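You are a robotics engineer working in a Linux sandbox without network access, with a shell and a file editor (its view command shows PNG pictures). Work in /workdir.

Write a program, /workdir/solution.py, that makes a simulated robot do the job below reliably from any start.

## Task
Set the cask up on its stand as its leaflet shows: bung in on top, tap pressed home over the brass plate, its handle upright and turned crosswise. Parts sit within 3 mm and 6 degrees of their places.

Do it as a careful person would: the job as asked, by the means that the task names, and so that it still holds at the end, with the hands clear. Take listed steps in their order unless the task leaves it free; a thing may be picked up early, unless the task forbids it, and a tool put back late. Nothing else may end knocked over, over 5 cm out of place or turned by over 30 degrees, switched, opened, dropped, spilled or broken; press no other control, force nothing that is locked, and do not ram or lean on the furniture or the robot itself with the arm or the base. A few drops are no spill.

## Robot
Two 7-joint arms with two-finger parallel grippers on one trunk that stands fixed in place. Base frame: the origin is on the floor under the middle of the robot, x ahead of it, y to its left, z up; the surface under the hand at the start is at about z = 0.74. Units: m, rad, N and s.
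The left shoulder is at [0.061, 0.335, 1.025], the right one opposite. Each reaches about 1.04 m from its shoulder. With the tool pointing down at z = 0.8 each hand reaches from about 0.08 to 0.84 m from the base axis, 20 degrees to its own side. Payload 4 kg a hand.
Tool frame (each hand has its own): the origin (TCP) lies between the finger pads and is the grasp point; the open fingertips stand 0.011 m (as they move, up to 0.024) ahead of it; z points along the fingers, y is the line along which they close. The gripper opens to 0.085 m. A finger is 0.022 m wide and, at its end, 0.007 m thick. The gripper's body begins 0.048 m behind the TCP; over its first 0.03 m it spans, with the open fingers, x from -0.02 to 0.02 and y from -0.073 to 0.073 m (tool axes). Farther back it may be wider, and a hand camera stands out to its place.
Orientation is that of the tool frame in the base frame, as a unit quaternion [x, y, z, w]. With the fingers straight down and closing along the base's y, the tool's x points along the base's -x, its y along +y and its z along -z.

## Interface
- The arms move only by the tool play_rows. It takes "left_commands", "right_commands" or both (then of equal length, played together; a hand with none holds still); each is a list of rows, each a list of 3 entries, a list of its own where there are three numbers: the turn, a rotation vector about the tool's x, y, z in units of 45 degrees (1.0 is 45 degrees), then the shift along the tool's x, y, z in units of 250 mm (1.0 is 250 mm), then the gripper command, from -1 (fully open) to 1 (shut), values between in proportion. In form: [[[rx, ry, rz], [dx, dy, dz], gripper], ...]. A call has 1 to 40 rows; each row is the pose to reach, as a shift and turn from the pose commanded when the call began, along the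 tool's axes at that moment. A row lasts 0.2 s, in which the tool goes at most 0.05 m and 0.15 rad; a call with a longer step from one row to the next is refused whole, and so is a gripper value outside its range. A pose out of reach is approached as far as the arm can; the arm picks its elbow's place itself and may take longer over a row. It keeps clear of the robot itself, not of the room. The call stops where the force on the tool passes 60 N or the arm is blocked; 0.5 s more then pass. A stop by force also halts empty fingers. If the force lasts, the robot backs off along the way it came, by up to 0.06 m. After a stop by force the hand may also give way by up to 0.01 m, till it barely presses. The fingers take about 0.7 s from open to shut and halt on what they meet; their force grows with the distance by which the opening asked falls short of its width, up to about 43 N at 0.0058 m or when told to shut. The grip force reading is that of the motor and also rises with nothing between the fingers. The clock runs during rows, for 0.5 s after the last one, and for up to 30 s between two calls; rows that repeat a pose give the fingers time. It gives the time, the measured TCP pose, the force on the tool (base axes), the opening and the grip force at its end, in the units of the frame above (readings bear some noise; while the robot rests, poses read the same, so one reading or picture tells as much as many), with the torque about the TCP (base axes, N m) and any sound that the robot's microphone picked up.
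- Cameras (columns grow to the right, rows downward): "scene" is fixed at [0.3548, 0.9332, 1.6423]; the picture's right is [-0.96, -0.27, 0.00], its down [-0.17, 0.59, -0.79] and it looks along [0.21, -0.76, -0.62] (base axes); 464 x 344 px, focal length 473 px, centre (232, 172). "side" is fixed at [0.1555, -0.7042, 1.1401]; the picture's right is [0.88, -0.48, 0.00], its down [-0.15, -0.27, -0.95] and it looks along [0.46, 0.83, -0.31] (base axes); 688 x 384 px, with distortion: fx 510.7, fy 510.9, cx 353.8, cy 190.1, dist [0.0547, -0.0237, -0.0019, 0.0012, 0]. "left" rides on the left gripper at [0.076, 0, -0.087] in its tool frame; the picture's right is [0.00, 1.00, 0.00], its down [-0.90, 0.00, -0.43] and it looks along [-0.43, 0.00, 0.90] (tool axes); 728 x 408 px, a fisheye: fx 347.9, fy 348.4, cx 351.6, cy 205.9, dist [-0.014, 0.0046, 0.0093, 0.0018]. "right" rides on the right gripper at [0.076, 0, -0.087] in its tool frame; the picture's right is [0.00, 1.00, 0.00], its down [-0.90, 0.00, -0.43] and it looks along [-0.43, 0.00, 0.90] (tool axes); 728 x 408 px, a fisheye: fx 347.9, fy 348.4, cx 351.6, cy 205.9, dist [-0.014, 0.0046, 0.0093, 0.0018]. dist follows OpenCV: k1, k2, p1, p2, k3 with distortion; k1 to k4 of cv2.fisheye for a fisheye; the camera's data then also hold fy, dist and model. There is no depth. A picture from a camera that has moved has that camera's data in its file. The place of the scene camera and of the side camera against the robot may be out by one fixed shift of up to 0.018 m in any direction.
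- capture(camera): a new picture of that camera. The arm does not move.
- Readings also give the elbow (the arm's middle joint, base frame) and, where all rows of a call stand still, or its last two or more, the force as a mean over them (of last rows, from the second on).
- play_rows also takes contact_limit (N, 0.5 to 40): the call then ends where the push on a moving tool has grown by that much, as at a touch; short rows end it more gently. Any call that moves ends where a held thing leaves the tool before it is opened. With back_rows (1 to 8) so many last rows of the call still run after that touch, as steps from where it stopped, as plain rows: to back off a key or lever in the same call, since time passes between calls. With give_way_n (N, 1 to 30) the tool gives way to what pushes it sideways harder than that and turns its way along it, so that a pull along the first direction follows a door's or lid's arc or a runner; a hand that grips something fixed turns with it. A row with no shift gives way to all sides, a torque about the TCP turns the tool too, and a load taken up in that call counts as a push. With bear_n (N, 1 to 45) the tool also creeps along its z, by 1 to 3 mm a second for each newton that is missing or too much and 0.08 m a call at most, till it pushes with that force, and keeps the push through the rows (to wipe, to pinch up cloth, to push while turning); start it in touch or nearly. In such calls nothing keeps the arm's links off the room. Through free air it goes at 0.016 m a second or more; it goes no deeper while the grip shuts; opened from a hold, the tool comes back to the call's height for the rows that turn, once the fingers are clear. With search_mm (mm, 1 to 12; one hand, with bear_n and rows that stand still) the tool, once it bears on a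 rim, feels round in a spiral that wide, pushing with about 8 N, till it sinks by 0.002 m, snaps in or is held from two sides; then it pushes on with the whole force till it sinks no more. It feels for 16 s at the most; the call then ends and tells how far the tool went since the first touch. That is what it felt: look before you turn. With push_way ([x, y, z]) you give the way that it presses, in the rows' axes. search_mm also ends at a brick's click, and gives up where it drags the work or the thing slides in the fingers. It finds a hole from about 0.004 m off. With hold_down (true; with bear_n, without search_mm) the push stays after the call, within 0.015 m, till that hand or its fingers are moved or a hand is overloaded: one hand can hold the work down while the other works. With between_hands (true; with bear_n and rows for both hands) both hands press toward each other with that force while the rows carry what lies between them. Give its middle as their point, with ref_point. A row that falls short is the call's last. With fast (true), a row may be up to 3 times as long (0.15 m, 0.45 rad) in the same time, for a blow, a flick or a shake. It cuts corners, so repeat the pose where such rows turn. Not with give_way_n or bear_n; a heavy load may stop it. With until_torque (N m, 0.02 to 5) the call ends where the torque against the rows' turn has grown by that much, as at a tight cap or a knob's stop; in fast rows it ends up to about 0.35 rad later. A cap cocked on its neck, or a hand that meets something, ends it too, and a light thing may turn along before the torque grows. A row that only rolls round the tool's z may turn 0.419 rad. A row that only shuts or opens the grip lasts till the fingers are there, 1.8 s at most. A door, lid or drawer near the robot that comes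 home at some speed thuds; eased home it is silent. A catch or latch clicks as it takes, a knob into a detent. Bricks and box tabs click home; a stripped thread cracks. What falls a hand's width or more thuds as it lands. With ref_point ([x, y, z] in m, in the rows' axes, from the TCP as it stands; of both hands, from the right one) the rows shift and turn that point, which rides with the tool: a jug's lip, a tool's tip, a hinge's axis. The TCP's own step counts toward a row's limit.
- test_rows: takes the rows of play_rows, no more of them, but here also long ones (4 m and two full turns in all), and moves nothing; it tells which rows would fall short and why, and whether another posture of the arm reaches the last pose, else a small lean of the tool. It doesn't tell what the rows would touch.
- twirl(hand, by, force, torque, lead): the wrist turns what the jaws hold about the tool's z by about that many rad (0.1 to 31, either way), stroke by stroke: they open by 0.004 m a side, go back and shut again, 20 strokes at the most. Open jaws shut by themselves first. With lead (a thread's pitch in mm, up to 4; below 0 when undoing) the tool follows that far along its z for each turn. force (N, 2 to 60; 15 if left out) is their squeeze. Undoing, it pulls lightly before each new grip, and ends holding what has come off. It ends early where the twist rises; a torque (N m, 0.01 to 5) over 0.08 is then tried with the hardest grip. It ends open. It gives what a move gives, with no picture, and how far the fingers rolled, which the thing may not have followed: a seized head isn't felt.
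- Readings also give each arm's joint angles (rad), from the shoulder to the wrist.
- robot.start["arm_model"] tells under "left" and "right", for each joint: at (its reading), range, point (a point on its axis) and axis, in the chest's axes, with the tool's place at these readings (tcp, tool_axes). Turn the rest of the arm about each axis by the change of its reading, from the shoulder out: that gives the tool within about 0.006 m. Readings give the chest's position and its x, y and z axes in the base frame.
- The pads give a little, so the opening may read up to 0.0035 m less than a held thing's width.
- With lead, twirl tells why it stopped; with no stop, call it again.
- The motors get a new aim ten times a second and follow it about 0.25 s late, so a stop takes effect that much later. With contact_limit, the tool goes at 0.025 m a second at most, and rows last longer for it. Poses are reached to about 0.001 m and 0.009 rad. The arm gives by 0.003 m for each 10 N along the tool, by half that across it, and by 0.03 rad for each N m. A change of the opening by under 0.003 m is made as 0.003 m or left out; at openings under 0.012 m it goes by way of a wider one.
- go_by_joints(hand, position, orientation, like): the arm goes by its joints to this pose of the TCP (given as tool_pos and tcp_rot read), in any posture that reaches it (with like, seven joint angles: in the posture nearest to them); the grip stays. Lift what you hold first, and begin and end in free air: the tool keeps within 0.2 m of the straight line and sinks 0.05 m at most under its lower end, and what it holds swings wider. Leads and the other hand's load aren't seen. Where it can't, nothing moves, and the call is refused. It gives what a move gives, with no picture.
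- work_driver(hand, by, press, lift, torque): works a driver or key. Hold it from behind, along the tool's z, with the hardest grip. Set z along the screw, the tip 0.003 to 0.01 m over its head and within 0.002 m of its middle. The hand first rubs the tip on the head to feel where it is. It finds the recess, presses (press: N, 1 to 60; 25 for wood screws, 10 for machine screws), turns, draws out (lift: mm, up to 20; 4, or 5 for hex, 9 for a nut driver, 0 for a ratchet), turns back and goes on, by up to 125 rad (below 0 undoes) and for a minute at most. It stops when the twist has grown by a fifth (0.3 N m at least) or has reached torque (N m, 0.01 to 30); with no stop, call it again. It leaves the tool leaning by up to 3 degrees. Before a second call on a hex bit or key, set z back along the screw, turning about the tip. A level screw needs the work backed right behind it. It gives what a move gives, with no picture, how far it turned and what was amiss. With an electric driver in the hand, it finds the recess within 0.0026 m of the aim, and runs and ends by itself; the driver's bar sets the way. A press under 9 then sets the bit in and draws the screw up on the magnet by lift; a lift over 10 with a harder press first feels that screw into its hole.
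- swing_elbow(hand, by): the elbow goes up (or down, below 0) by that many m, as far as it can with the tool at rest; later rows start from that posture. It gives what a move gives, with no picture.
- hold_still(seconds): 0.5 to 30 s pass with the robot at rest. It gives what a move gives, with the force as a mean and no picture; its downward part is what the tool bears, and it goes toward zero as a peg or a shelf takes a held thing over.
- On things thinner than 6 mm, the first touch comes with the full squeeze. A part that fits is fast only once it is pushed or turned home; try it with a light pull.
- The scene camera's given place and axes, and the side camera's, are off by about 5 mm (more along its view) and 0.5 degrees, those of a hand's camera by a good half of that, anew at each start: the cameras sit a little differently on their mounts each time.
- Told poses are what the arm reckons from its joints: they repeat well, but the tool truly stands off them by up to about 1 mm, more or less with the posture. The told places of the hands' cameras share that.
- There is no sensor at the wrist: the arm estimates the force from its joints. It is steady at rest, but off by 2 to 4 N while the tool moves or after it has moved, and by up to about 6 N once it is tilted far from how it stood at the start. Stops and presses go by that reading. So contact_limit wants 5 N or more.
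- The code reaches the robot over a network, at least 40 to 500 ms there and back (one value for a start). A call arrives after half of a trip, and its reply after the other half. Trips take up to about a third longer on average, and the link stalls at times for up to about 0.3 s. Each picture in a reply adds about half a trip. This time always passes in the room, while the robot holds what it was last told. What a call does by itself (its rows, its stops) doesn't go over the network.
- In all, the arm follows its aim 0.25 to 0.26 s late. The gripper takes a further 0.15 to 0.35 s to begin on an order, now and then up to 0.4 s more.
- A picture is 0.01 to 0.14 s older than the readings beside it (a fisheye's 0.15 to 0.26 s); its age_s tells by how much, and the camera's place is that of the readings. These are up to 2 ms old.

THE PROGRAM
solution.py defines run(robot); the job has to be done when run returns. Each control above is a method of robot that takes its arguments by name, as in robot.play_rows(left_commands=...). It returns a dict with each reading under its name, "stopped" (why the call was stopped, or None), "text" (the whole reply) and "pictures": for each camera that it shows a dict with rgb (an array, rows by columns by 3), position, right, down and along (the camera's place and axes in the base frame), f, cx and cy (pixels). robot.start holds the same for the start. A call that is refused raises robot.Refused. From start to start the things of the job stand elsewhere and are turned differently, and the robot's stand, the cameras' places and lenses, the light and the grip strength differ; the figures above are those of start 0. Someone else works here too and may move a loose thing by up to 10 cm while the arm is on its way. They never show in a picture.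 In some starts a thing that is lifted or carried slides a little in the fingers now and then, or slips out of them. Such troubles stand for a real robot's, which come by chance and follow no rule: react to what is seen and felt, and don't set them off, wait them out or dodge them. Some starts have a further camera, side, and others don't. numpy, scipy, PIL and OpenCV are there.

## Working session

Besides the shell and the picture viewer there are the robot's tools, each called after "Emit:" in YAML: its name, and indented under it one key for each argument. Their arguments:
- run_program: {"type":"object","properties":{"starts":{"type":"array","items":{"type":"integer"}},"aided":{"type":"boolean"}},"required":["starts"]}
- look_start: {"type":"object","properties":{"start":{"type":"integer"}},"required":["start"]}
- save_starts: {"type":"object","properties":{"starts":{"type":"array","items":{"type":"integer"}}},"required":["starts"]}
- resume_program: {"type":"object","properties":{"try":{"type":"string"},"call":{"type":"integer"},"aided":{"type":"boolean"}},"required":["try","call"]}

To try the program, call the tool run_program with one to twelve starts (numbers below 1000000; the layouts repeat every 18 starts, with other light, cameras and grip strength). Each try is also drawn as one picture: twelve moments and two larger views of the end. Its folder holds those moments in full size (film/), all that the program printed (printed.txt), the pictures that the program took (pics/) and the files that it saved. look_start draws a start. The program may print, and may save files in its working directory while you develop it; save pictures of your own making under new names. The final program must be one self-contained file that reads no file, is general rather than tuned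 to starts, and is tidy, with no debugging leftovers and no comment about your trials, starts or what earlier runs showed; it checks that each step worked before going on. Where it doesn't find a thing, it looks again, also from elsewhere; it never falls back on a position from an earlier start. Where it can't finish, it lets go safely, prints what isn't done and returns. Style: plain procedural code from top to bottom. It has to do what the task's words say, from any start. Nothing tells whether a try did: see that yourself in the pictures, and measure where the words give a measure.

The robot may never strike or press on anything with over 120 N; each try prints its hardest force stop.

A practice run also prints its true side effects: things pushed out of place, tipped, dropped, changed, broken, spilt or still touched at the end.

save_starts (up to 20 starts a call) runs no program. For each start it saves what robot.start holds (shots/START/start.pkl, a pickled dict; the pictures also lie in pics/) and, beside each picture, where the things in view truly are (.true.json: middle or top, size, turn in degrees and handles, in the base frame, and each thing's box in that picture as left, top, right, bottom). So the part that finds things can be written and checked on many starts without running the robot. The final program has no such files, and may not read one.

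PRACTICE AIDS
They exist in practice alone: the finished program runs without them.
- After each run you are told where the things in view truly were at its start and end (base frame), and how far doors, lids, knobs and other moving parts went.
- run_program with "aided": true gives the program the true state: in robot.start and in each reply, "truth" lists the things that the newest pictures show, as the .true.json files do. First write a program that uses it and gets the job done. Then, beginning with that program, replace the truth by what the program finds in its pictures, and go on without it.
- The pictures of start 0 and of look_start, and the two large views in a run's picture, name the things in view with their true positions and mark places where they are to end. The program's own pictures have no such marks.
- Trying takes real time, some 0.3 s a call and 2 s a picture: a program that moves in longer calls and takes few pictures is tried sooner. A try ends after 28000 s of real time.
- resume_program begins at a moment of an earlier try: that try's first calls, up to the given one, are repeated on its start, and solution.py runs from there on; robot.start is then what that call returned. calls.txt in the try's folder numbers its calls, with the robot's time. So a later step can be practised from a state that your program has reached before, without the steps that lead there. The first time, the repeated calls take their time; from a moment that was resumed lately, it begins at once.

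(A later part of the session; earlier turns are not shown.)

```bash
cd /workdir; wc -l src/*.py; cat src/a_*.py src/b_*.py
```

```text
   98 src/a_geom.py
  229 src/b_shapes.py
  153 src/c_vision.py
  194 src/d_search.py
  156 src/e_motion.py
   83 src/f_room.py
  103 src/g_find.py
  236 src/h_grasp.py
  231 src/i_fit.py
  150 src/j_cask.py
  111 src/k_main.py
 1744 total
"""Sets the counter cask up as its leaflet shows: cradles, cask, tap, handle, bung.

Every part is found in the hand cameras' pictures by fitting its outline. Poses are 4 x 4
matrices in the base frame; a part's own frame has its origin in the middle of its box and
its axes as they lie in the finished assembly (x from the tap toward the far head, z up).
"""
from functools import cache
import heapq
from itertools import product

import cv2
import numpy as np
from scipy.linalg import block_diag
from scipy.spatial.transform import Rotation

X, Y, Z = np.eye(3)
TABLE = 0.74
WIDE = 0.085
SIDE = {'right': -1, 'left': 1}

robot = None    # the robot's interface
now = {}        # its latest readings
aim = {}        # the pose last asked of each hand
asked = {}      # the opening last asked of each gripper
bias = {}       # the shift that makes each arm's readings agree with the right arm's
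mount = {}      # the correction of each hand camera's told place
world = {}      # the pose of every part found so far
held = {}       # hand -> (part, the part's pose in the tool frame, its width between the pads)
done = set()    # the parts that were seen to be in place
snapped = set()  # the parts that were heard to snap home
doubted = set()  # the parts that have to be looked for again
setbacks = []   # for each trouble, the step that was due
chance = np.random.default_rng(0)


# ---------------------------------------------------------------- poses

def vec(*values):
    return np.array(values, float)


def unit(v):
    return v / (np.linalg.norm(v, axis=-1, keepdims=True) + 1e-12)


def shift(*offset):
    pose = np.eye(4)
    pose[:3, 3] = np.ravel(offset)
    return pose


def turn(axis, degrees):
    pose = np.eye(4)
    pose[:3, :3] = Rotation.from_rotvec(np.radians(degrees) * axis).as_matrix()
    return pose


def inverse(pose):
    return np.linalg.inv(pose)


def apply(pose, points):
    return points @ pose[:3, :3].T + pose[:3, 3]


def placed(pose, position):
    """The same orientation at another position."""
    pose = pose.copy()
    pose[:3, 3] = position
    return pose


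def nudged(pose, twist):
    """The pose shifted by twist[:3] and turned about its origin by twist[3:] (base axes)."""
    pose = pose.copy()
    pose[:3, :3] = Rotation.from_rotvec(twist[3:]).as_matrix() @ pose[:3, :3]
    pose[:3, 3] += twist[:3]
    return pose


def difference(a, b):
    """The twist that takes pose a to pose b."""
    return np.r_[b[:3, 3] - a[:3, 3], Rotation.from_matrix(b[:3, :3] @ a[:3, :3].T).as_rotvec()]


def apart(a, b):
    """How far two poses are apart, in m and degrees."""
    twist = difference(a, b)
    return np.linalg.norm(twist[:3]), np.degrees(np.linalg.norm(twist[3:]))


def heading(pose):
    return np.degrees(np.arctan2(pose[1, 0], pose[0, 0]))


DOWN = turn(Y, 180)


# ---------------------------------------------------------------- the parts' shapes

SLOTS = (0.07, -0.01)
# the leaflet's steps: each part, what it goes into and its place there
STEPS = {
    'first cradle': ('plinth', shift(SLOTS[0], 0, 0.027)),
    'second cradle': ('plinth', shift(SLOTS[1], 0, 0.027)),
    'cask': ('plinth', shift(0.03, 0, 0.089)),
    'tap': ('cask', shift(-0.0785, 0, 0)),
    'handle': ('tap', shift(-0.0092, 0, 0.004)),
    'bung': ('cask', shift(0, 0, 0.054)),
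}
# which way a part goes in, and how far
ENTRY = {'cradle': (-Z, 0.013), 'tap': (X, 0.019), 'handle': (-Z, 0.032), 'bung': (-Z, 0.015)}
# the turns that leave a part looking the same
TWINS = {'cradle': [np.eye(4), turn(Z, 180)], 'cask': [np.eye(4)], 'tap': [np.eye(4), turn(X, 180)],
         'handle': [np.eye(4), turn(Z, 180)], 'bung': [turn(Z, a) for a in range(0, 360, 45)]}
ARC_RADIUS, ARC_MIDDLE = 0.054, 0.0617
# the holders and rails that are fixed on the board: middle and half sizes
FIXTURES = ([((-0.085, -0.23, 0.016), (0.013, 0.013, 0.011)), ((-0.085, -0.3, 0.01), (0.018, 0.018, 0.005))]
            + [((x, -0.2, 0.009), (0.0035, 0.025, 0.004)) for x in (0.0197, 0.0403, 0.0947, 0.1153)]
            + [((0, y, 0.008), (0.045, 0.004, 0.003)) for y in (0.19, 0.25)])


def belly(x):
    """The cask's radius along its axis."""
    return 0.055 - 0.0088 * (x / 0.075) ** 2


def straight(a, b, face1, face2, step, rounding=0.0):
    """Samples of an edge as rows: point, tangent, the two faces' normals, rounding."""
    count = max(2, int(np.linalg.norm(b - a) / step))
    points = a + np.outer((np.arange(count) + 0.7) / (count + 0.4), b - a)
    return np.c_[points, np.tile(np.r_[unit(b - a), face1, face2, rounding], (count, 1))]


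def circle(middle, axis, radius, step, face1, face2=None, rounding=0.0):
    """Samples of a round edge. A face is given as (outward, along the axis)."""
    count = max(16, int(2 * np.pi * radius / step))
    angle = np.arange(count)[:, None] * 2 * np.pi / count
    out = np.cos(angle) * Y + np.sin(angle) * np.cross(axis, Y)
    faces = [unit(f[0] * out + f[1] * axis) for f in (face1, face2 or face1)]
    return np.c_[middle + radius * out, np.cross(axis, out), faces[0], faces[1], np.full(count, rounding)]


def box(middle, half, step, rounding=0.0):
    half, edges = vec(*half) - rounding, []
    for along, first, second in ((X, Y, Z), (Y, Z, X), (Z, X, Y)):
        for a in (first, -first):
            for b in (second, -second):
                corner = middle + (a + b) * half
                edges.append(straight(corner - along * half, corner + along * half, a, b, step, rounding))
    return edges


def plinth_edges():
    edges = box(vec(0, 0, 0), (0.105, 0.07, 0.009), 0.008)
    edges.append(circle(vec(-0.076, 0, 0.0096), Z, 0.022, 0.004, (0, 1)))
    for x in SLOTS:
        corners = [vec(x + a * 0.0064, b * 0.0504, 0.009) for a, b in ((-1, -1), (1, -1), (1, 1), (-1, 1))]
        edges += [straight(corners[i - 1], corners[i], Z, Z, 0.004) for i in range(4)]
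    return edges


def cradle_edges():
    horn = np.arccos((ARC_MIDDLE - 0.031) / ARC_RADIUS)
    arc = [(ARC_RADIUS * np.sin(a), ARC_MIDDLE - ARC_RADIUS * np.cos(a)) for a in np.linspace(horn, -horn, 13)]
    profile = [vec(0, y, z) for y, z in [(-0.05, -0.031), (0.05, -0.031), (0.05, 0.031)] + arc + [(-0.05, 0.031)]]
    faces = [unit(np.cross(profile[i] - profile[i - 1], X)) for i in range(len(profile))]
    edges = []
    for i, corner in enumerate(profile):
        edges += [straight(profile[i - 1] + 0.006 * s, corner + 0.006 * s, faces[i], s, 0.004) for s in (X, -X)]
        following = faces[(i + 1) % len(faces)]
        if faces[i] @ following < 0.9:
            edges.append(straight(corner - 0.006 * X, corner + 0.006 * X, faces[i], following, 0.003))
    return edges


def cask_edges():
    edges = []
    for s in (1, -1):
        for x in (0.024, 0.034, 0.062, 0.074):
            edges.append(circle(s * x * X, X, belly(x), 0.006, (1, s * 3.1 * x)))
        edges.append(circle(s * 0.0745 * X, X, 0.0455, 0.006, (1, s * 0.2), (0, s), 0.0005))
        edges.append(circle(s * 0.075 * X, X, 0.0398, 0.008, (0, s)))
    hole = circle(vec(0, 0, 0), Z, 0.0103, 0.0012, (0, 1))
    hole[:, 2] = np.sqrt(belly(hole[:, 0]) ** 2 - hole[:, 1] ** 2) - 0.0002
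    return edges + [hole, circle(-0.0684 * X, X, 0.007, 0.0012, (0, -1))]


def tap_edges():
    return box(vec(-0.0095, 0, 0), (0.0195, 0.011, 0.011), 0.003) + [
        circle(vec(-0.0092, 0, s * 0.011), Z, 0.0052, 0.0015, (0, s)) for s in (1, -1)] + [
        circle(0.027 * X, X, 0.0051, 0.003, (1, 0), (0, 1), 0.0015)]


def handle_edges():
    return box(vec(0, 0, 0.0162), (0.0063, 0.0177, 0.0087), 0.002, 0.002) + [
        circle(-0.0222 * Z, Z, 0.0027, 0.002, (1, 0), (0, -1), 0.002)]


def bung_edges():
    return [circle(0.0128 * Z, Z, 0.014, 0.002, (1, 0), (0, 1), 0.002),
            circle(-0.0002 * Z, Z, 0.014, 0.002, (1, 0), (0, -1), 0.002),
            circle(-0.012 * Z, Z, 0.008, 0.002, (1, 0), (0, -1), 0.002)]


def board_edges():
    return [e for e in box(vec(0, 0, 0), (0.1643, 0.3843, 0.005), 0.015) if e[:, 2].min() > 0]


def leaflet_edges():
    corners = [vec(x, y, z) for x, y, z in ((0, -0.21, 0), (0, 0.21, 0), (0.1345, 0.21, 0.265), (0.1345, -0.21, 0.265))]
    return [straight(corners[i - 1], corners[i], Z, Z, 0.012) for i in range(4)]


def round_side(axis, stations, radius):
    """The side of a turned piece: its axis, stations along it, and the radius and slope at each."""
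    radius = np.broadcast_to(radius, stations.shape)
    return axis, stations, radius, np.gradient(radius, stations)


STAVES = np.linspace(-0.072, 0.072, 25)
SHAPES = {
    'board': (board_edges(), []),
    'leaflet': (leaflet_edges(), []),
    'plinth': (plinth_edges(), []),
    'cradle': (cradle_edges(), []),
    'cask': (cask_edges(), [round_side(X, STAVES, belly(STAVES))]),
    'tap': (tap_edges(), [round_side(X, np.linspace(0.012, 0.026, 6), 0.0066)]),
    'handle': (handle_edges(), [round_side(Z, np.linspace(-0.021, 0.005, 14), 0.0047)]),
    'bung': (bung_edges(), [round_side(Z, np.linspace(0.001, 0.012, 6), 0.016),
                            round_side(Z, np.linspace(-0.011, -0.004, 4), 0.01)]),
}
EDGES = {name: np.vstack(shape[0]) for name, shape in SHAPES.items()}
SIZE = {name: np.linalg.norm(edges[:, :3], axis=1).max() for name, edges in EDGES.items()}


def kind(name):
    return name.split()[-1]


def due():
    """The first step that is still to do."""
    return next((name for name in STEPS if name not in done), 'last check')


def box_distance(points, middle, half):
    q = np.abs(points - middle) - half
    return np.linalg.norm(np.maximum(q, 0), axis=-1) + np.minimum(q.max(-1), 0)


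def rod_distance(points, axis, start, end, radius):
    along = points @ axis
    across = np.linalg.norm(points - along[..., None] * axis, axis=-1)
    return box_distance(np.stack([along, across], -1), ((start + end) / 2, 0), ((end - start) / 2, radius))


def distance(name, points):
    """The signed distance from points in a part's own frame to its surface."""
    name = kind(name)
    if name == 'board':
        solids = FIXTURES + [((0, 0, 0), (0.1643, 0.3843, 0.005))]
        return np.min([box_distance(points, *solid) for solid in solids], 0)
    if name == 'leaflet':
        return np.maximum(box_distance(points, (0.1, 0, 0.13), (0.1, 0.21, 0.135)), points @ vec(-0.892, 0, 0.453))
    if name == 'plinth':
        return box_distance(points, 0, (0.105, 0.07, 0.009))
    if name == 'cradle':
        hollow = ARC_RADIUS - np.hypot(points[..., 1], points[..., 2] - ARC_MIDDLE)
        return np.maximum(box_distance(points, 0, (0.006, 0.05, 0.031)), hollow)
    if name == 'cask':
        length, across = np.abs(points[..., 0]), np.hypot(points[..., 1], points[..., 2])
        solid = np.maximum(length - 0.075, across - belly(np.minimum(length, 0.075)))
        return np.maximum(solid, np.minimum(length - 0.0684, 0.0398 - across))
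    if name == 'tap':
        return np.minimum(box_distance(points, (-0.0095, 0, 0), (0.0195, 0.011, 0.011)),
                          rod_distance(points, X, 0, 0.027, 0.0051) - 0.0015)
    if name == 'handle':
        return np.minimum(box_distance(points, (0, 0, 0.0162), (0.0043, 0.0157, 0.0067)) - 0.002,
                          rod_distance(points, Z, -0.0222, 0.01, 0.0027) - 0.002)
    return np.minimum(rod_distance(points, Z, -0.0002, 0.0128, 0.014) - 0.002,
                      rod_distance(points, Z, -0.012, 0, 0.008) - 0.002)


def outline(name, eye):
    """The edges of a part that show from eye (in its own frame): points and tangents."""
    edges = EDGES[kind(name)]
    sight = unit(eye - edges[:, :3])
    first, second = (sight * edges[:, 6:9]).sum(1), (sight * edges[:, 9:12]).sum(1)
    rounded = edges[:, 12] > 0
    shows = np.where(rounded, first * second < 0, np.maximum(first, second) > 0.12)
    edges, sight = edges[shows], sight[shows]
    out = unit(np.cross(edges[:, 3:6], sight))
    out *= np.sign((out * (edges[:, 6:9] + edges[:, 9:12])).sum(1, keepdims=True))
    points, tangents = [edges[:, :3] + edges[:, 12:] * out], [edges[:, 3:6]]
    for axis, stations, radius, slope in SHAPES[kind(name)][1]:
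        radial = eye - (eye @ axis) * axis
        cosine = (radius + slope * (eye @ axis - stations)) / (np.linalg.norm(radial) + 1e-9)
        grazes = np.abs(cosine) < 0.95
        for side in (1, -1):
            out = (np.outer(cosine[grazes], unit(radial))
                   + np.outer(side * np.sqrt(1 - cosine[grazes] ** 2), np.cross(axis, unit(radial))))
            points.append(np.outer(stations[grazes], axis) + radius[grazes, None] * out)
            tangents.append(unit(np.cross(out - np.outer(slope[grazes], axis), eye - points[-1])))
    points, tangents = np.vstack(points), np.vstack(tangents)
    rays = points[:, None] + unit(eye - points)[:, None] * np.geomspace(0.001, 0.08, 14)[:, None]
    free = distance(name, rays).min(1) > -0.0003
    return points[free], tangents[free]


def finger_reach(opening):
    """How far the fingertips stand ahead of the TCP."""
    return np.sqrt(0.0565 ** 2 - (opening / 2 - 0.005) ** 2) - 0.0315


def hand_boxes(opening):
    """Boxes (middle, half sizes) round a gripper, its wrist and its camera, in the tool frame."""
    tip, inner = finger_reach(opening), opening / 2
    boxes = [((0, 0, -0.064), (0.02, max(0.064, inner + 0.031), 0.016)),
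             ((0, 0, -0.15), (0.047, 0.047, 0.072)),
             ((0.083, 0, -0.101), (0.024, 0.022, 0.024)),
             ((0.06, 0, -0.17), (0.035, 0.046, 0.025))]
    for s in (1, -1):
        boxes += [((0, s * (inner + 0.004), tip - 0.019), (0.011, 0.004, 0.019)),
                  ((0, s * (inner + 0.011), tip - 0.026), (0.008, 0.004, 0.014)),
                  ((0, s * (inner + 0.011), tip - 0.054), (0.019, 0.012, 0.016)),
                  ((0, s * (inner + 0.028), tip - 0.06), (0.014, 0.008, 0.012))]
    return boxes
```

```bash
cd /workdir; cat src/e_*.py src/f_*.py
```

```text
# ---------------------------------------------------------------- moving

class Trouble(Exception):
    """A step did not go as it should."""


def note(reply):
    """Takes over a reply's readings; held parts ride with their hand."""
    now.update(reply)
    for hand, (name, grasp, _) in held.items():
        world[name] = tool(hand) @ grasp


def tool(hand):
    pose = shift(bias[hand] + now[hand + '_tool_pos'])
    pose[:3, :3] = Rotation.from_quat(now[hand + '_tcp_rot']).as_matrix()
    return pose


def force(hand):
    return vec(*now[hand + '_wrist_force'])


def width(hand):
    return now[hand + '_width']


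def wrist_angles(hand, pose):
    """A tool pose's yaw, counted within the range of that wrist, and its lean (a rotation vector)."""
    quaternion = Rotation.from_matrix((pose @ DOWN)[:3, :3]).as_quat()
    middle = 115 * SIDE[hand]
    yaw = (np.degrees(2 * np.arctan2(quaternion[2], quaternion[3])) - middle + 180) % 360 + middle - 180
    return yaw, Rotation.from_matrix((pose @ DOWN @ turn(Z, -yaw))[:3, :3]).as_rotvec()


def between(hand, a, b, share):
    (yaw_a, lean_a), (yaw_b, lean_b) = wrist_angles(hand, a), wrist_angles(hand, b)
    upright = placed(turn(Z, yaw_a + share * (yaw_b - yaw_a)) @ DOWN, a[:3, 3])
    return nudged(upright, np.r_[share * (b[:3, 3] - a[:3, 3]), lean_a + share * (lean_b - lean_a)])


def stretch(hand, a, b, pace):
    """How many rows it takes from a to b, at pace m a row."""
    (yaw_a, lean_a), (yaw_b, lean_b) = wrist_angles(hand, a), wrist_angles(hand, b)
    angle = np.radians(abs(yaw_b - yaw_a)) + np.linalg.norm(lean_b - lean_a)
    return max(1, int(np.ceil(max(apart(a, b)[0] / pace, angle / min(0.14, 7 * pace)) - 1e-6)))


def as_rows(start, poses, opening):
    twists = [difference(np.eye(4), inverse(start) @ pose) for pose in poses]
    jaws = float(np.clip(1 - 2 * opening / WIDE, -1, 1))
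    return [[(t[3:] / (np.pi / 4)).tolist(), (t[:3] / 0.25).tolist(), jaws] for t in twists]


def drive(ways, pace=0.04, rest=0):
    """Takes each hand's aim through its list of poses, both in step. Returns whether nothing stopped it."""
    rows = {hand: [] for hand in ways}
    for leg in range(max(map(len, ways.values()))):
        ends = {hand: (([aim[hand]] + way)[min(leg, len(way))], way[min(leg, len(way) - 1)])
                for hand, way in ways.items()}
        count = max(stretch(hand, a, b, pace) for hand, (a, b) in ends.items())
        for hand, (a, b) in ends.items():
            rows[hand] += [between(hand, a, b, (k + 1) / count) for k in range(count)]
    rows = {hand: poses + poses[-1:] * rest for hand, poses in rows.items()}
    for first in range(0, max(map(len, rows.values())), 40):
        note(robot.play_rows(**{hand + '_commands': as_rows(aim[hand], poses[first:first + 40], asked[hand])
                                for hand, poses in rows.items()}))
        if now['stopped']:
            aim.update({hand: tool(hand) for hand in SIDE})
            return False
        aim.update({hand: poses[first:first + 40][-1] for hand, poses in rows.items()})
    return True


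def move(hand, *poses, pace=0.04, rest=0):
    """Moves a hand through free air and checks that it arrives."""
    if not drive({hand: list(poses)}, pace, rest):
        raise Trouble('the %s arm was stopped: %s' % (hand, now['stopped']))
    off, angle = apart(tool(hand), poses[-1])
    if off > 0.006 or angle > 4:
        aim[hand] = tool(hand)
        raise Trouble('the %s hand did not reach its pose' % hand)


def settle(hand, pose, within=0.0003, tries=4):
    """Corrects a hand's aim till the hand is measured at the pose."""
    for _ in range(tries):
        off, angle = apart(tool(hand), pose)
        if off < within and angle < 600 * within:
            break
        if not drive({hand: [nudged(aim[hand], difference(tool(hand), pose))]}, pace=0.005):
            raise Trouble('the %s arm was stopped: %s' % (hand, now['stopped']))


def jaws(hand, opening):
    asked[hand] = opening
    drive({hand: [aim[hand]]}, rest=3)


def reachable(hand, poses):
    """Whether the arm can follow these poses from where it is."""
    rows = []
    for a, b in zip([aim[hand]] + poses, poses):
        count = 1 + stretch(hand, a, b, 0.1) // 10
        rows += [between(hand, a, b, (k + 1) / count) for k in range(count)]
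    try:
        reply = robot.test_rows(**{hand + '_commands': as_rows(aim[hand], rows, asked[hand])})
    except robot.Refused:
        return False
    return 'fall short' not in reply['text']


def look(hand):
    note(robot.hold_still(seconds=0.5))
    picture = robot.capture(camera=hand)['pictures'][hand]
    return make_view(hand, picture, {h: (shift(-bias[h]) @ tool(h), width(h)) for h in SIDE})


def viewpoint(target, yaw, lean, away):
    """The tool pose from which its camera sees the target in the upper middle of the picture."""
    pose = turn(Z, yaw) @ turn(Y, -lean) @ DOWN
    return placed(pose, target - apply(pose, vec(0.076, 0, -0.087) + away * vec(-0.33, 0, 0.944)))


def arm_axes(hand, angles):
    """For these joint angles: a point on each joint's axis, the axes, and the TCP (about the chest)."""
    model, pose, points, axes = robot.start['arm_model'][hand], np.eye(4), [], []
    for point, axis, change in zip(np.array(model['point']), unit(np.array(model['axis'])), angles - model['at']):
        points.append(apply(pose, point))
        axes.append(pose[:3, :3] @ axis)
        pose = pose @ shift(point) @ turn(axis, np.degrees(change)) @ shift(-point)
    return np.array(points), np.array(axes), apply(pose, vec(*model['tcp']))


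def brace(hand, push):
    """Swings the elbow to where the wrist's two weak joints share that push on the fingers best."""
    start, options = vec(*now[hand + '_joint angles']), []
    low, high = np.array(robot.start['arm_model'][hand]['range']).T
    for sense in (1, -1):
        angles = start
        for _ in range(80):
            points, axes, tcp = arm_axes(hand, angles)
            speeds = np.cross(axes, tcp - points)
            torques = speeds @ push + np.cross(axes, (tcp + points[5]) / 2 - points) @ (-12 * Z)
            rise = points[3, 2] - arm_axes(hand, start)[0][3, 2]
            options.append((np.abs(torques[4:6]).max() + 3 * abs(rise), rise))
            swing = np.linalg.svd(np.c_[speeds, axes].T)[2][-1]
            rate = swing[:3] @ np.cross(axes[:3], points[3] - points[:3])[:, 2]
            angles = angles + 0.02 * sense * np.sign(rate) * swing
            if abs(rate) < 0.02 or points[3, 2] < -0.05 or (angles < low + 0.1).any() or (angles > high - 0.1).any():
                break
    rise = min(options)[1]
    if abs(rise) > 0.015:
        note(robot.swing_elbow(hand=hand, by=float(rise)))


# ---------------------------------------------------------------- keeping clear

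@cache
def hand_points(millimetres):
    """Points on the surface of a hand with that opening."""
    points = []
    for middle, half in hand_boxes(millimetres / 1000):
        step = 0.005 if max(half) < 0.02 else 0.016
        lattice = np.stack(np.meshgrid(*[np.linspace(-1, 1, 2 + int(2 * h / step)) for h in half]), -1).reshape(-1, 3)
        points.append(middle + lattice[np.abs(lattice).max(1) > 0.999] * half)
    return np.vstack(points)


def gaps(pose, opening, ignore=(), load=None):
    """The room between a hand at this pose (with a load: its name and grasp) and each thing."""
    points = hand_points(round(opening * 1000))
    if load:
        points = np.vstack([points, apply(load[1], EDGES[kind(load[0])][:, :3])])
    points = apply(pose, points)
    room = {'table': points[:, 2].min() - TABLE}
    for name, place in world.items():
        if name not in ignore:
            near = points[points[:, 2] < 0.81] if name in ('board', 'plinth') else points
            if SIZE[kind(name)] < 0.1:
                near = points[np.linalg.norm(points - place[:3, 3], axis=1) < SIZE[kind(name)] + 0.03]
            room[name] = distance(name, apply(inverse(place), near)).min() if len(near) else 0.03
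    return room


def tightness(*rooms):
    """A cost for passing close to things; infinite where the hand would touch one."""
    least = [min(room.get(name, 1) for room in rooms) for name in set().union(*rooms)]
    return np.inf if min(least) < 0.001 else sum(3 * max(0, 1 - gap / 0.007) ** 2 for gap in least)


def room_for(hand, pose):
    """The least room between a hand at this pose, with what it holds, and the things or the other hand."""
    load = held.get(hand)
    opening = width(hand) if load else max(width(hand), asked[hand])
    room = list(gaps(pose, opening, load[:1] if load else (), load).values())
    if apart(pose, tool(other(hand)))[0] < 0.35:
        points = apply(inverse(tool(other(hand))) @ pose, hand_points(round(opening * 1000)))
        room += [box_distance(points, *solid).min() for solid in hand_boxes(width(other(hand)))]
    return min(room)


def route(hand, start, end):
    """The lowest way from start to end that rises, crosses clear of everything and comes down."""
    top = max(start[2, 3], end[2, 3])
    for height in np.arange(top, max(top, 1.0) + 0.01, 0.02):
        a, b = (placed(pose, (pose[0, 3], pose[1, 3], height)) for pose in (start, end))
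        count = stretch(hand, a, b, 0.025)
        if all(room_for(hand, between(hand, a, b, k / count)) > 0.014 for k in range(count + 1)):
            break
    return [a, b, end]


def travel(hand, end, pace=0.04):
    """Takes a hand over the parts to a pose, by another posture of the arm if need be."""
    way = route(hand, aim[hand], end)
    if reachable(hand, way):
        move(hand, *way, pace=pace)
        return
    high = [placed(pose, (pose[0, 3], pose[1, 3], max(pose[2, 3], 1.0))) for pose in (aim[hand], end)]
    way = [high[0], parking(hand), high[1], end]
    if not reachable(hand, way):
        raise Trouble('the %s hand cannot get where it is needed' % hand)
    move(hand, *way, pace=pace)


def parking(hand):
    return shift(0.4, 0.05 + 0.38 * SIDE[hand], 1.06) @ turn(Z, 70 * SIDE[hand]) @ DOWN


def park(hand):
    if apart(aim[hand], parking(hand))[0] > 0.01:
        move(hand, *route(hand, aim[hand], parking(hand))[:2], parking(hand))


def other(hand):
    return 'left' if hand == 'right' else 'right'
```

```bash
cd /workdir; cat src/g_*.py src/h_*.py
```

```text
# ---------------------------------------------------------------- looking round

def look_at(hand, target, yaw, lean, away):
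    """A list with one picture of the target, or an empty one if the hand cannot get there."""
    pose = viewpoint(target, yaw, lean, away)
    while room_for(hand, pose) < 0.025 and pose[2, 3] < 1.1:
        pose = shift(0, 0, 0.02) @ pose
    way = route(hand, aim[hand], pose)
    if not reachable(hand, way):
        return []
    park(other(hand))
    move(hand, *way)
    return [look(hand)]


def look_round(target, away):
    """Pictures of a spot from three sides."""
    hand = next(iter(held), 'right' if target[1] < world['board'][1, 3] + 0.1 else 'left')
    views = []
    for yaw, lean in sorted(((15, 5), (95, 0), (175, -15)),
                            key=lambda v: abs(v[0] - abs(wrist_angles(hand, aim[hand])[0]))):
        views += look_at(hand, target, yaw * SIDE[hand], lean, away)
    return views


def on_board(x, y, z=0.015):
    return apply(world['board'], vec(x, y, z))


def find(name, views=(), near=None):
    """Finds a part: in the given pictures, then in new ones near its last place, then all over the table."""
    spots = [on_board(x, y) for x, y in ((0, -0.26), (0, 0.26), (0, 0), (0.15, -0.42), (0.15, 0.42))]
    if near is not None:
        spots = [near] + sorted(spots, key=lambda spot: np.linalg.norm(spot - near))
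    best = 0, world.get(name)
    for spot in spots:
        views = list(views) or look_round(vec(*spot[:2], 0.77), 0.32)
        support = search(views, name, spot - (0.24, 0.17, 0), spot + (0.24, 0.17, 0))
        if 0 < support < 0.72:
            views = look_round(world[name][:3, 3], 0.22)
            support = search(views, name, world[name][:3, 3] - 0.02, world[name][:3, 3] + 0.02)
        if support > best[0]:
            best = support, world[name]
        if support > 0.72:
            if name == 'cask':
                refit(views, name, loose(3, 1, 5, 3))
            return
        views = ()
    if best[1] is not None:
        world[name] = best[1]
    if best[0] < 0.6:
        raise Trouble('the %s is nowhere to be seen' % name)


def find_board():
    """Finds the board with the plinth on it, from above."""
    for x, height in ((0.37, 1.09), (0.3, 1.12), (0.45, 1.1)):
        drive({hand: [shift(x, 0.05 + 0.19 * side, height) @ turn(Z, 8 * side) @ DOWN]
               for hand, side in SIDE.items()})
        views = [look(hand) for hand in SIDE]
        if search(views, 'plinth', (0.25, -0.25), (0.75, 0.35), 0.5):
            middle = world['plinth'][:3, 3]
            if search(views, 'board', middle - 0.02, middle + 0.02, 0.5) or search(views, 'board', middle - 0.12, middle + 0.12, 0.5):
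                return views
    raise Trouble('the board and the plinth are nowhere to be seen')


def calibrate(hand, views):
    """Corrects a hand camera's mount from its pictures of the plinth and the board."""
    own = [view for view in views if view['hand'] == hand]
    for name, height in (('board', 0.005), ('plinth', 0.019)):
        world[name] = shift(*world[name][:2, 3], TABLE + height) @ turn(Z, heading(world[name]))
    fit(own, {'plinth': loose(5, 0, 0, 2), 'board': loose(5, 0.3, 0, 2)}, (12, 9, 6, 4, 3, 2, 2), calibrate=hand)


def survey():
    """Calibrates both hand cameras and finds every part."""
    views = find_board()
    for hand, x, y, yaw, lean, away in (
            ('left', 0.06, 0.1, 10, 20, 0.42), ('left', 0, 0.04, 90, 0, 0.3), ('left', 0, 0.04, 170, -10, 0.3),
            ('right', 0.06, -0.16, -10, 20, 0.4), ('right', 0.02, -0.22, -90, 0, 0.33),
            ('right', 0.06, -0.22, -180, -15, 0.33), ('right', 0, 0, -170, -10, 0.26),
            ('right', 0, 0, -90, 0, 0.26), ('right', 0, 0, -10, 0, 0.26)):
        views += look_at(hand, on_board(x, y), yaw, lean, away)
    calibrate('left', views)
    by_left = world['plinth']
    calibrate('right', views)
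    bias['left'] = world['plinth'][:3, 3] - by_left[:3, 3]
    aim['left'] = shift(bias['left']) @ aim['left']
    if search(views, 'leaflet', on_board(0.18, -0.25), on_board(0.36, 0.25), 0.6) < 0.6:
        world['leaflet'] = world['board'] @ shift(0.22, 0, -0.005)
    usual = {'cask': (0, 0.22), 'first cradle': (0.105, -0.2), 'second cradle': (0.03, -0.2), 'tap': (-0.089, -0.16)}
    missing = [name for name, place in usual.items()
               if search(views, name, on_board(*place) - 0.012, on_board(*place) + 0.012) < 0.7]
    for name in missing:
        world.pop(name, None)
    for name in missing + ['bung', 'handle']:
        if search(views, name, on_board(-0.2, -0.42), on_board(0.2, 0.42)) < 0.72:
            doubted.add(name)
    if 'cask' in world:
        refit(views, 'cask', loose(3, 1, 5, 3))


# ---------------------------------------------------------------- taking a part

# where the pads can take a part: the closing axis, the point between them and the width there
GRIPS = {
    'cradle': [(X, (0, 0, -0.006), 0.012), (Z, (0, 0, -0.011), 0.04)],
    'tap': [(Y, (-0.018, 0, 0), 0.022), (Z, (-0.018, 0, 0), 0.022), (X, (0, 0, 0), 0.058)],
    'handle': [(Y, (0, 0, 0.0162), 0.0355), (X, (0, 0, 0.0162), 0.0126)],
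    'bung': [(turn(Z, angle)[:3, 0], (0, 0, 0.0063), 0.032) for angle in range(0, 180, 15)],
}


def awkwardness(hand, pose):
    """A cost for holding the hand in that pose; infinite beyond the wrist's range."""
    lean = np.degrees(np.arccos(np.clip(-pose[2, 2], -1, 1)))
    if lean > 62:
        return np.inf
    yaw = wrist_angles(hand, pose)[0] * SIDE[hand]
    if not -25 < yaw < 245:
        return np.inf
    return (lean / 30) ** 2 + max(0, abs(yaw - 100) - 85) / 40 + 4 * max(0, SIDE[hand] * (0.2 - pose[1, 3]))


def grip_frames(name):
    """The ways to point a hand at a part: tool axes at the point between the pads, and the width."""
    for axis, middle, span in GRIPS[kind(name)]:
        for closing in (axis, -axis):
            for angle in np.add.outer((0, 90, 180, 270), (0, 10, 20, 30, 45, 60, 70, 80)).ravel():
                fingers = apply(turn(closing, angle), X if axis[2] else Z)
                frame = shift(middle)
                frame[:3, :3] = np.c_[np.cross(closing, fingers), closing, fingers]
                yield frame, span


def snugness(pose, opening, ignore=()):
    """The tightness of a hand's way in to a pose, along its fingers."""
    return tightness(*[gaps(pose @ shift(0, 0, -back), opening, ignore) for back in (0, 0.015, 0.035)])


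def grip_options(name, frame, span):
    """The clear ways to take a part along a grip frame: cost, tool pose in the part's frame, opening."""
    options = []
    for depth in (0.009, 0.006, 0.003):
        for aside in (0, 0.004, -0.004, 0.0075, -0.0075) if kind(name) != 'bung' else (0,):
            hold = frame @ shift(aside, 0, depth - finger_reach(span))
            for margin in (0.008, 0.004):
                cost = snugness(world[name] @ hold, span + 2 * margin)
                if cost < np.inf:
                    options.append((cost + 150 * (0.009 - depth) + 60 * abs(aside), hold, span + 2 * margin))
                if cost < 0.5:
                    break
    return options


def choose_grasp(name, goals, best_yaw=None):
    """The best grasp that takes a part to one of the goals: hand, grasp, width, opening, goal; or None."""
    frames, options, queue = list(grip_frames(name)), {}, []
    for index, (frame, _) in enumerate(frames):
        for hand in SIDE:
            first = awkwardness(hand, world[name] @ frame)
            for goal in goals if first < np.inf else ():
                cost = first + awkwardness(hand, goal @ frame) + 0.4 * setbacks.count(due()) * chance.random()
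                if cost < np.inf:
                    if best_yaw is not None:
                        cost += abs(wrist_angles(hand, goal @ frame)[0] * SIDE[hand] - best_yaw) / 50
                    queue.append((cost, chance.random(), hand, index, goal, None))
    heapq.heapify(queue)
    tests = 0
    while queue and tests < 30 and len(options) < 120:
        cost, _, hand, index, goal, option = heapq.heappop(queue)
        frame, span = frames[index]
        if option is None:
            if index not in options:
                options[index] = grip_options(name, frame, span)
            best = np.inf
            for candidate in sorted(options[index], key=lambda o: o[0]):
                if candidate[0] < best:
                    total = candidate[0] + snugness(goal @ candidate[1], span + 0.008, [name])
                    if total < best:
                        best, option = total, candidate
            if option is not None:
                heapq.heappush(queue, (cost + best, chance.random(), hand, index, goal, option))
        else:
            tests += 1
            _, hold, opening = option
            ends = [[shift(0, 0, 0.08) @ pose @ hold, pose @ hold] for pose in (world[name], goal)]
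            if reachable(hand, ends[0] + ends[0][:1] + ends[1]):
                return hand, inverse(hold), span, opening, goal
    return None


def confirm(views, name, freedom):
    """Corrects a part's pose from pictures, or reports that it is no longer there."""
    if not refit(views, name, freedom):
        doubted.add(name)
        raise Trouble('the %s is not where it was' % name)


def check_neighbours(view, name):
    """Makes sure that the other loose parts in the picture have stayed where they were."""
    for neighbour in STEPS:
        near = np.linalg.norm(world[neighbour][:3, 3] - world[name][:3, 3]) < 0.2
        if near and neighbour != name and neighbour not in done:
            if len(visible_outline(view, neighbour, world[neighbour])[0]) > 40:
                before = world[neighbour]
                if not refit([view], neighbour, loose(2, 0.3, 0.3, 3), 0.35):
                    doubted.add(neighbour)
                    raise Trouble('the %s is not where it was' % neighbour)
                world[neighbour] = before


def pick(name, hand, grasp, span, opening):
    """Takes hold of a part as planned."""
    planned = world[name]
    park(other(hand))
    asked[hand] = opening
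    travel(hand, planned @ inverse(grasp) @ shift(0, 0, -0.05))
    views = [look(hand)]
    confirm(views, name, loose(3, 0.5, 1, 4))
    check_neighbours(views[0], name)
    target = world[name] @ inverse(grasp)
    if apart(planned, world[name])[0] > 0.008 or snugness(target, opening) == np.inf:
        raise Trouble('the %s stands a little otherwise than planned' % name)
    move(hand, target @ shift(0, 0, -0.035), target, pace=0.015)
    views.append(look(hand))
    confirm(views, name, loose(1, 1, 0.5, 2))
    settle(hand, world[name] @ inverse(grasp), 0.0005)
    slack = difference(grasp, inverse(tool(hand)) @ world[name])
    jaws(hand, 0)
    if abs(width(hand) - span) > 0.004:
        doubted.add(name)
        raise Trouble('the fingers did not close on the %s' % name)
    held[hand] = name, nudged(grasp, slack * (1, 0, 1, 0, 1, 0)), span


def lift(hand):
    move(hand, shift(0, 0, 0.035) @ aim[hand], pace=0.01)


def check_grip(hand, views):
    """Measures how the held part sits between the pads, from pictures taken as the hand now stands."""
    name, _, span = held[hand]
    expected, axes = world[name], block_diag(*[tool(hand)[:3, :3]] * 2)
    firm = np.diag([0.0004, 0.0003, 0.0004, 0.004, 0.012, 0.004])
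    slack = np.diag([0.0005 if len(views) == 1 else 0.003, 0.0004, 0.003, 0.006, 0.06, 0.006])
    best = fit(views, {name: axes @ firm}, (3, 2, 2))[name] + (0.1 if len(views) == 1 else -0.05), world[name]
    for x, z, angle in product((0, -0.005, 0.005), (0, 0.004, 0.008, -0.004), (0, -0.2, 0.2)):
        if best[0] > 0.86:
            break
        world[name] = nudged(expected, axes @ vec(x, 0, z, 0, angle, 0))
        support = fit(views, {name: axes @ slack}, (8, 5, 3, 2, 2))[name] - 0.02 * np.count_nonzero((x, z, angle))
        best = max(best, (support, world[name]), key=lambda result: result[0])
    world[name] = best[1] if best[0] > 0.5 else expected
    held[hand] = name, inverse(tool(hand)) @ world[name], span


def let_go(hand):
    """Opens the fingers a little and draws the hand back along them. Returns a picture from there."""
    span = held.pop(hand)[2]
    jaws(hand, span + 0.009)
    move(hand, tool(hand) @ shift(0, 0, -0.015), pace=0.008)
    move(hand, aim[hand] @ shift(0, 0, -0.035), pace=0.02)
    return look(hand)


def advance(hand, way, length, lag=0.004):
    """Feels the hand along a way in short steps, till it lags behind its aim. Returns how far it went."""
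    start, start_aim = tool(hand)[:3, 3], aim[hand]
    for sent in np.linspace(0, length, 1 + int(np.ceil(length / 0.004)))[1:]:
        if not drive({hand: [shift(sent * way) @ start_aim]}, pace=0.002):
            raise Trouble('the %s arm was stopped: %s' % (hand, now['stopped']))
        gone = (tool(hand)[:3, 3] - start) @ way
        if sent - gone > lag:
            break
    return gone


def free_spot(name):
    """A roomy place on the board, not far from the part."""
    grid = np.stack(np.meshgrid(np.arange(-0.11, 0.12, 0.01), np.arange(-0.33, 0.34, 0.01), [0.012]), -1).reshape(-1, 3)
    spots = apply(world['board'], grid)
    room = np.min([box_distance(grid, *fixture) for fixture in FIXTURES]
                  + [distance(thing, apply(inverse(pose), spots)) - 0.02 * (thing in ('plinth', 'cask'))
                     for thing, pose in world.items() if thing not in (name, 'board')], 0)
    away = np.linalg.norm(spots - world[name][:3, 3], axis=1) + np.abs(spots[:, 0] - 0.5)
    return spots[np.argmax(np.minimum(room, SIZE[kind(name)] + 0.03) - 0.04 * away)] - 0.007 * Z


def resting_poses(name, rest):
    """The poses in which a part can lie in that way on a free spot."""
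    spot = free_spot(name) + rest[1] * Z
    return [placed(turn(Z, yaw) @ rest[0] @ twin, spot) for yaw in range(0, 360, 30) for twin in TWINS[kind(name)][:2]]


def put_down(hand, goal):
    """Sets the held part down in that pose."""
    name = held[hand][0]
    travel(hand, shift(0, 0, 0.03) @ goal @ inverse(held[hand][1]), pace=0.025)
    check_grip(hand, [look(hand)])
    above = shift(0, 0, 0.005) @ goal @ inverse(held[hand][1])
    move(hand, above, pace=0.01)
    settle(hand, above, 0.0006)
    advance(hand, -Z, 0.012, 0.002)
    confirm([let_go(hand)], name, loose(3, 0.5, 2, 4))


def put_away(hand):
    """Sets the held part down on a free spot, in the handiest way that its grasp allows."""
    name, grasp, _ = held[hand]
    for rest in RESTS[kind(name)]:
        goals = resting_poses(name, rest)
        costs = [awkwardness(hand, goal @ inverse(grasp)) for goal in goals]
        for index in np.argsort(costs)[:12]:
            pose = goals[index] @ inverse(grasp)
            if costs[index] + snugness(pose, width(hand) + 0.008, [name]) < np.inf:
                if reachable(hand, route(hand, aim[hand], pose)):
                    put_down(hand, goals[index])
                    return
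    raise Trouble('there is no place to put the %s down' % name)


def set_aside(name):
    """Moves a part to a free spot, as nearly upright as one grasp allows; or else the part that hems it in."""
    neighbours = sorted((np.linalg.norm(world[part][:3, 3] - world[name][:3, 3]), part)
                        for part in STEPS if part not in done and part != 'cask')
    for part in [part for away, part in neighbours if away < 0.1]:
        for rest in RESTS[kind(part)]:
            plan = choose_grasp(part, resting_poses(part, rest))
            if plan:
                pick(part, *plan[:4])
                lift(plan[0])
                put_down(plan[0], plan[4])
                return
    doubted.add(name)
    raise Trouble('there is no way to take the %s' % name)
```

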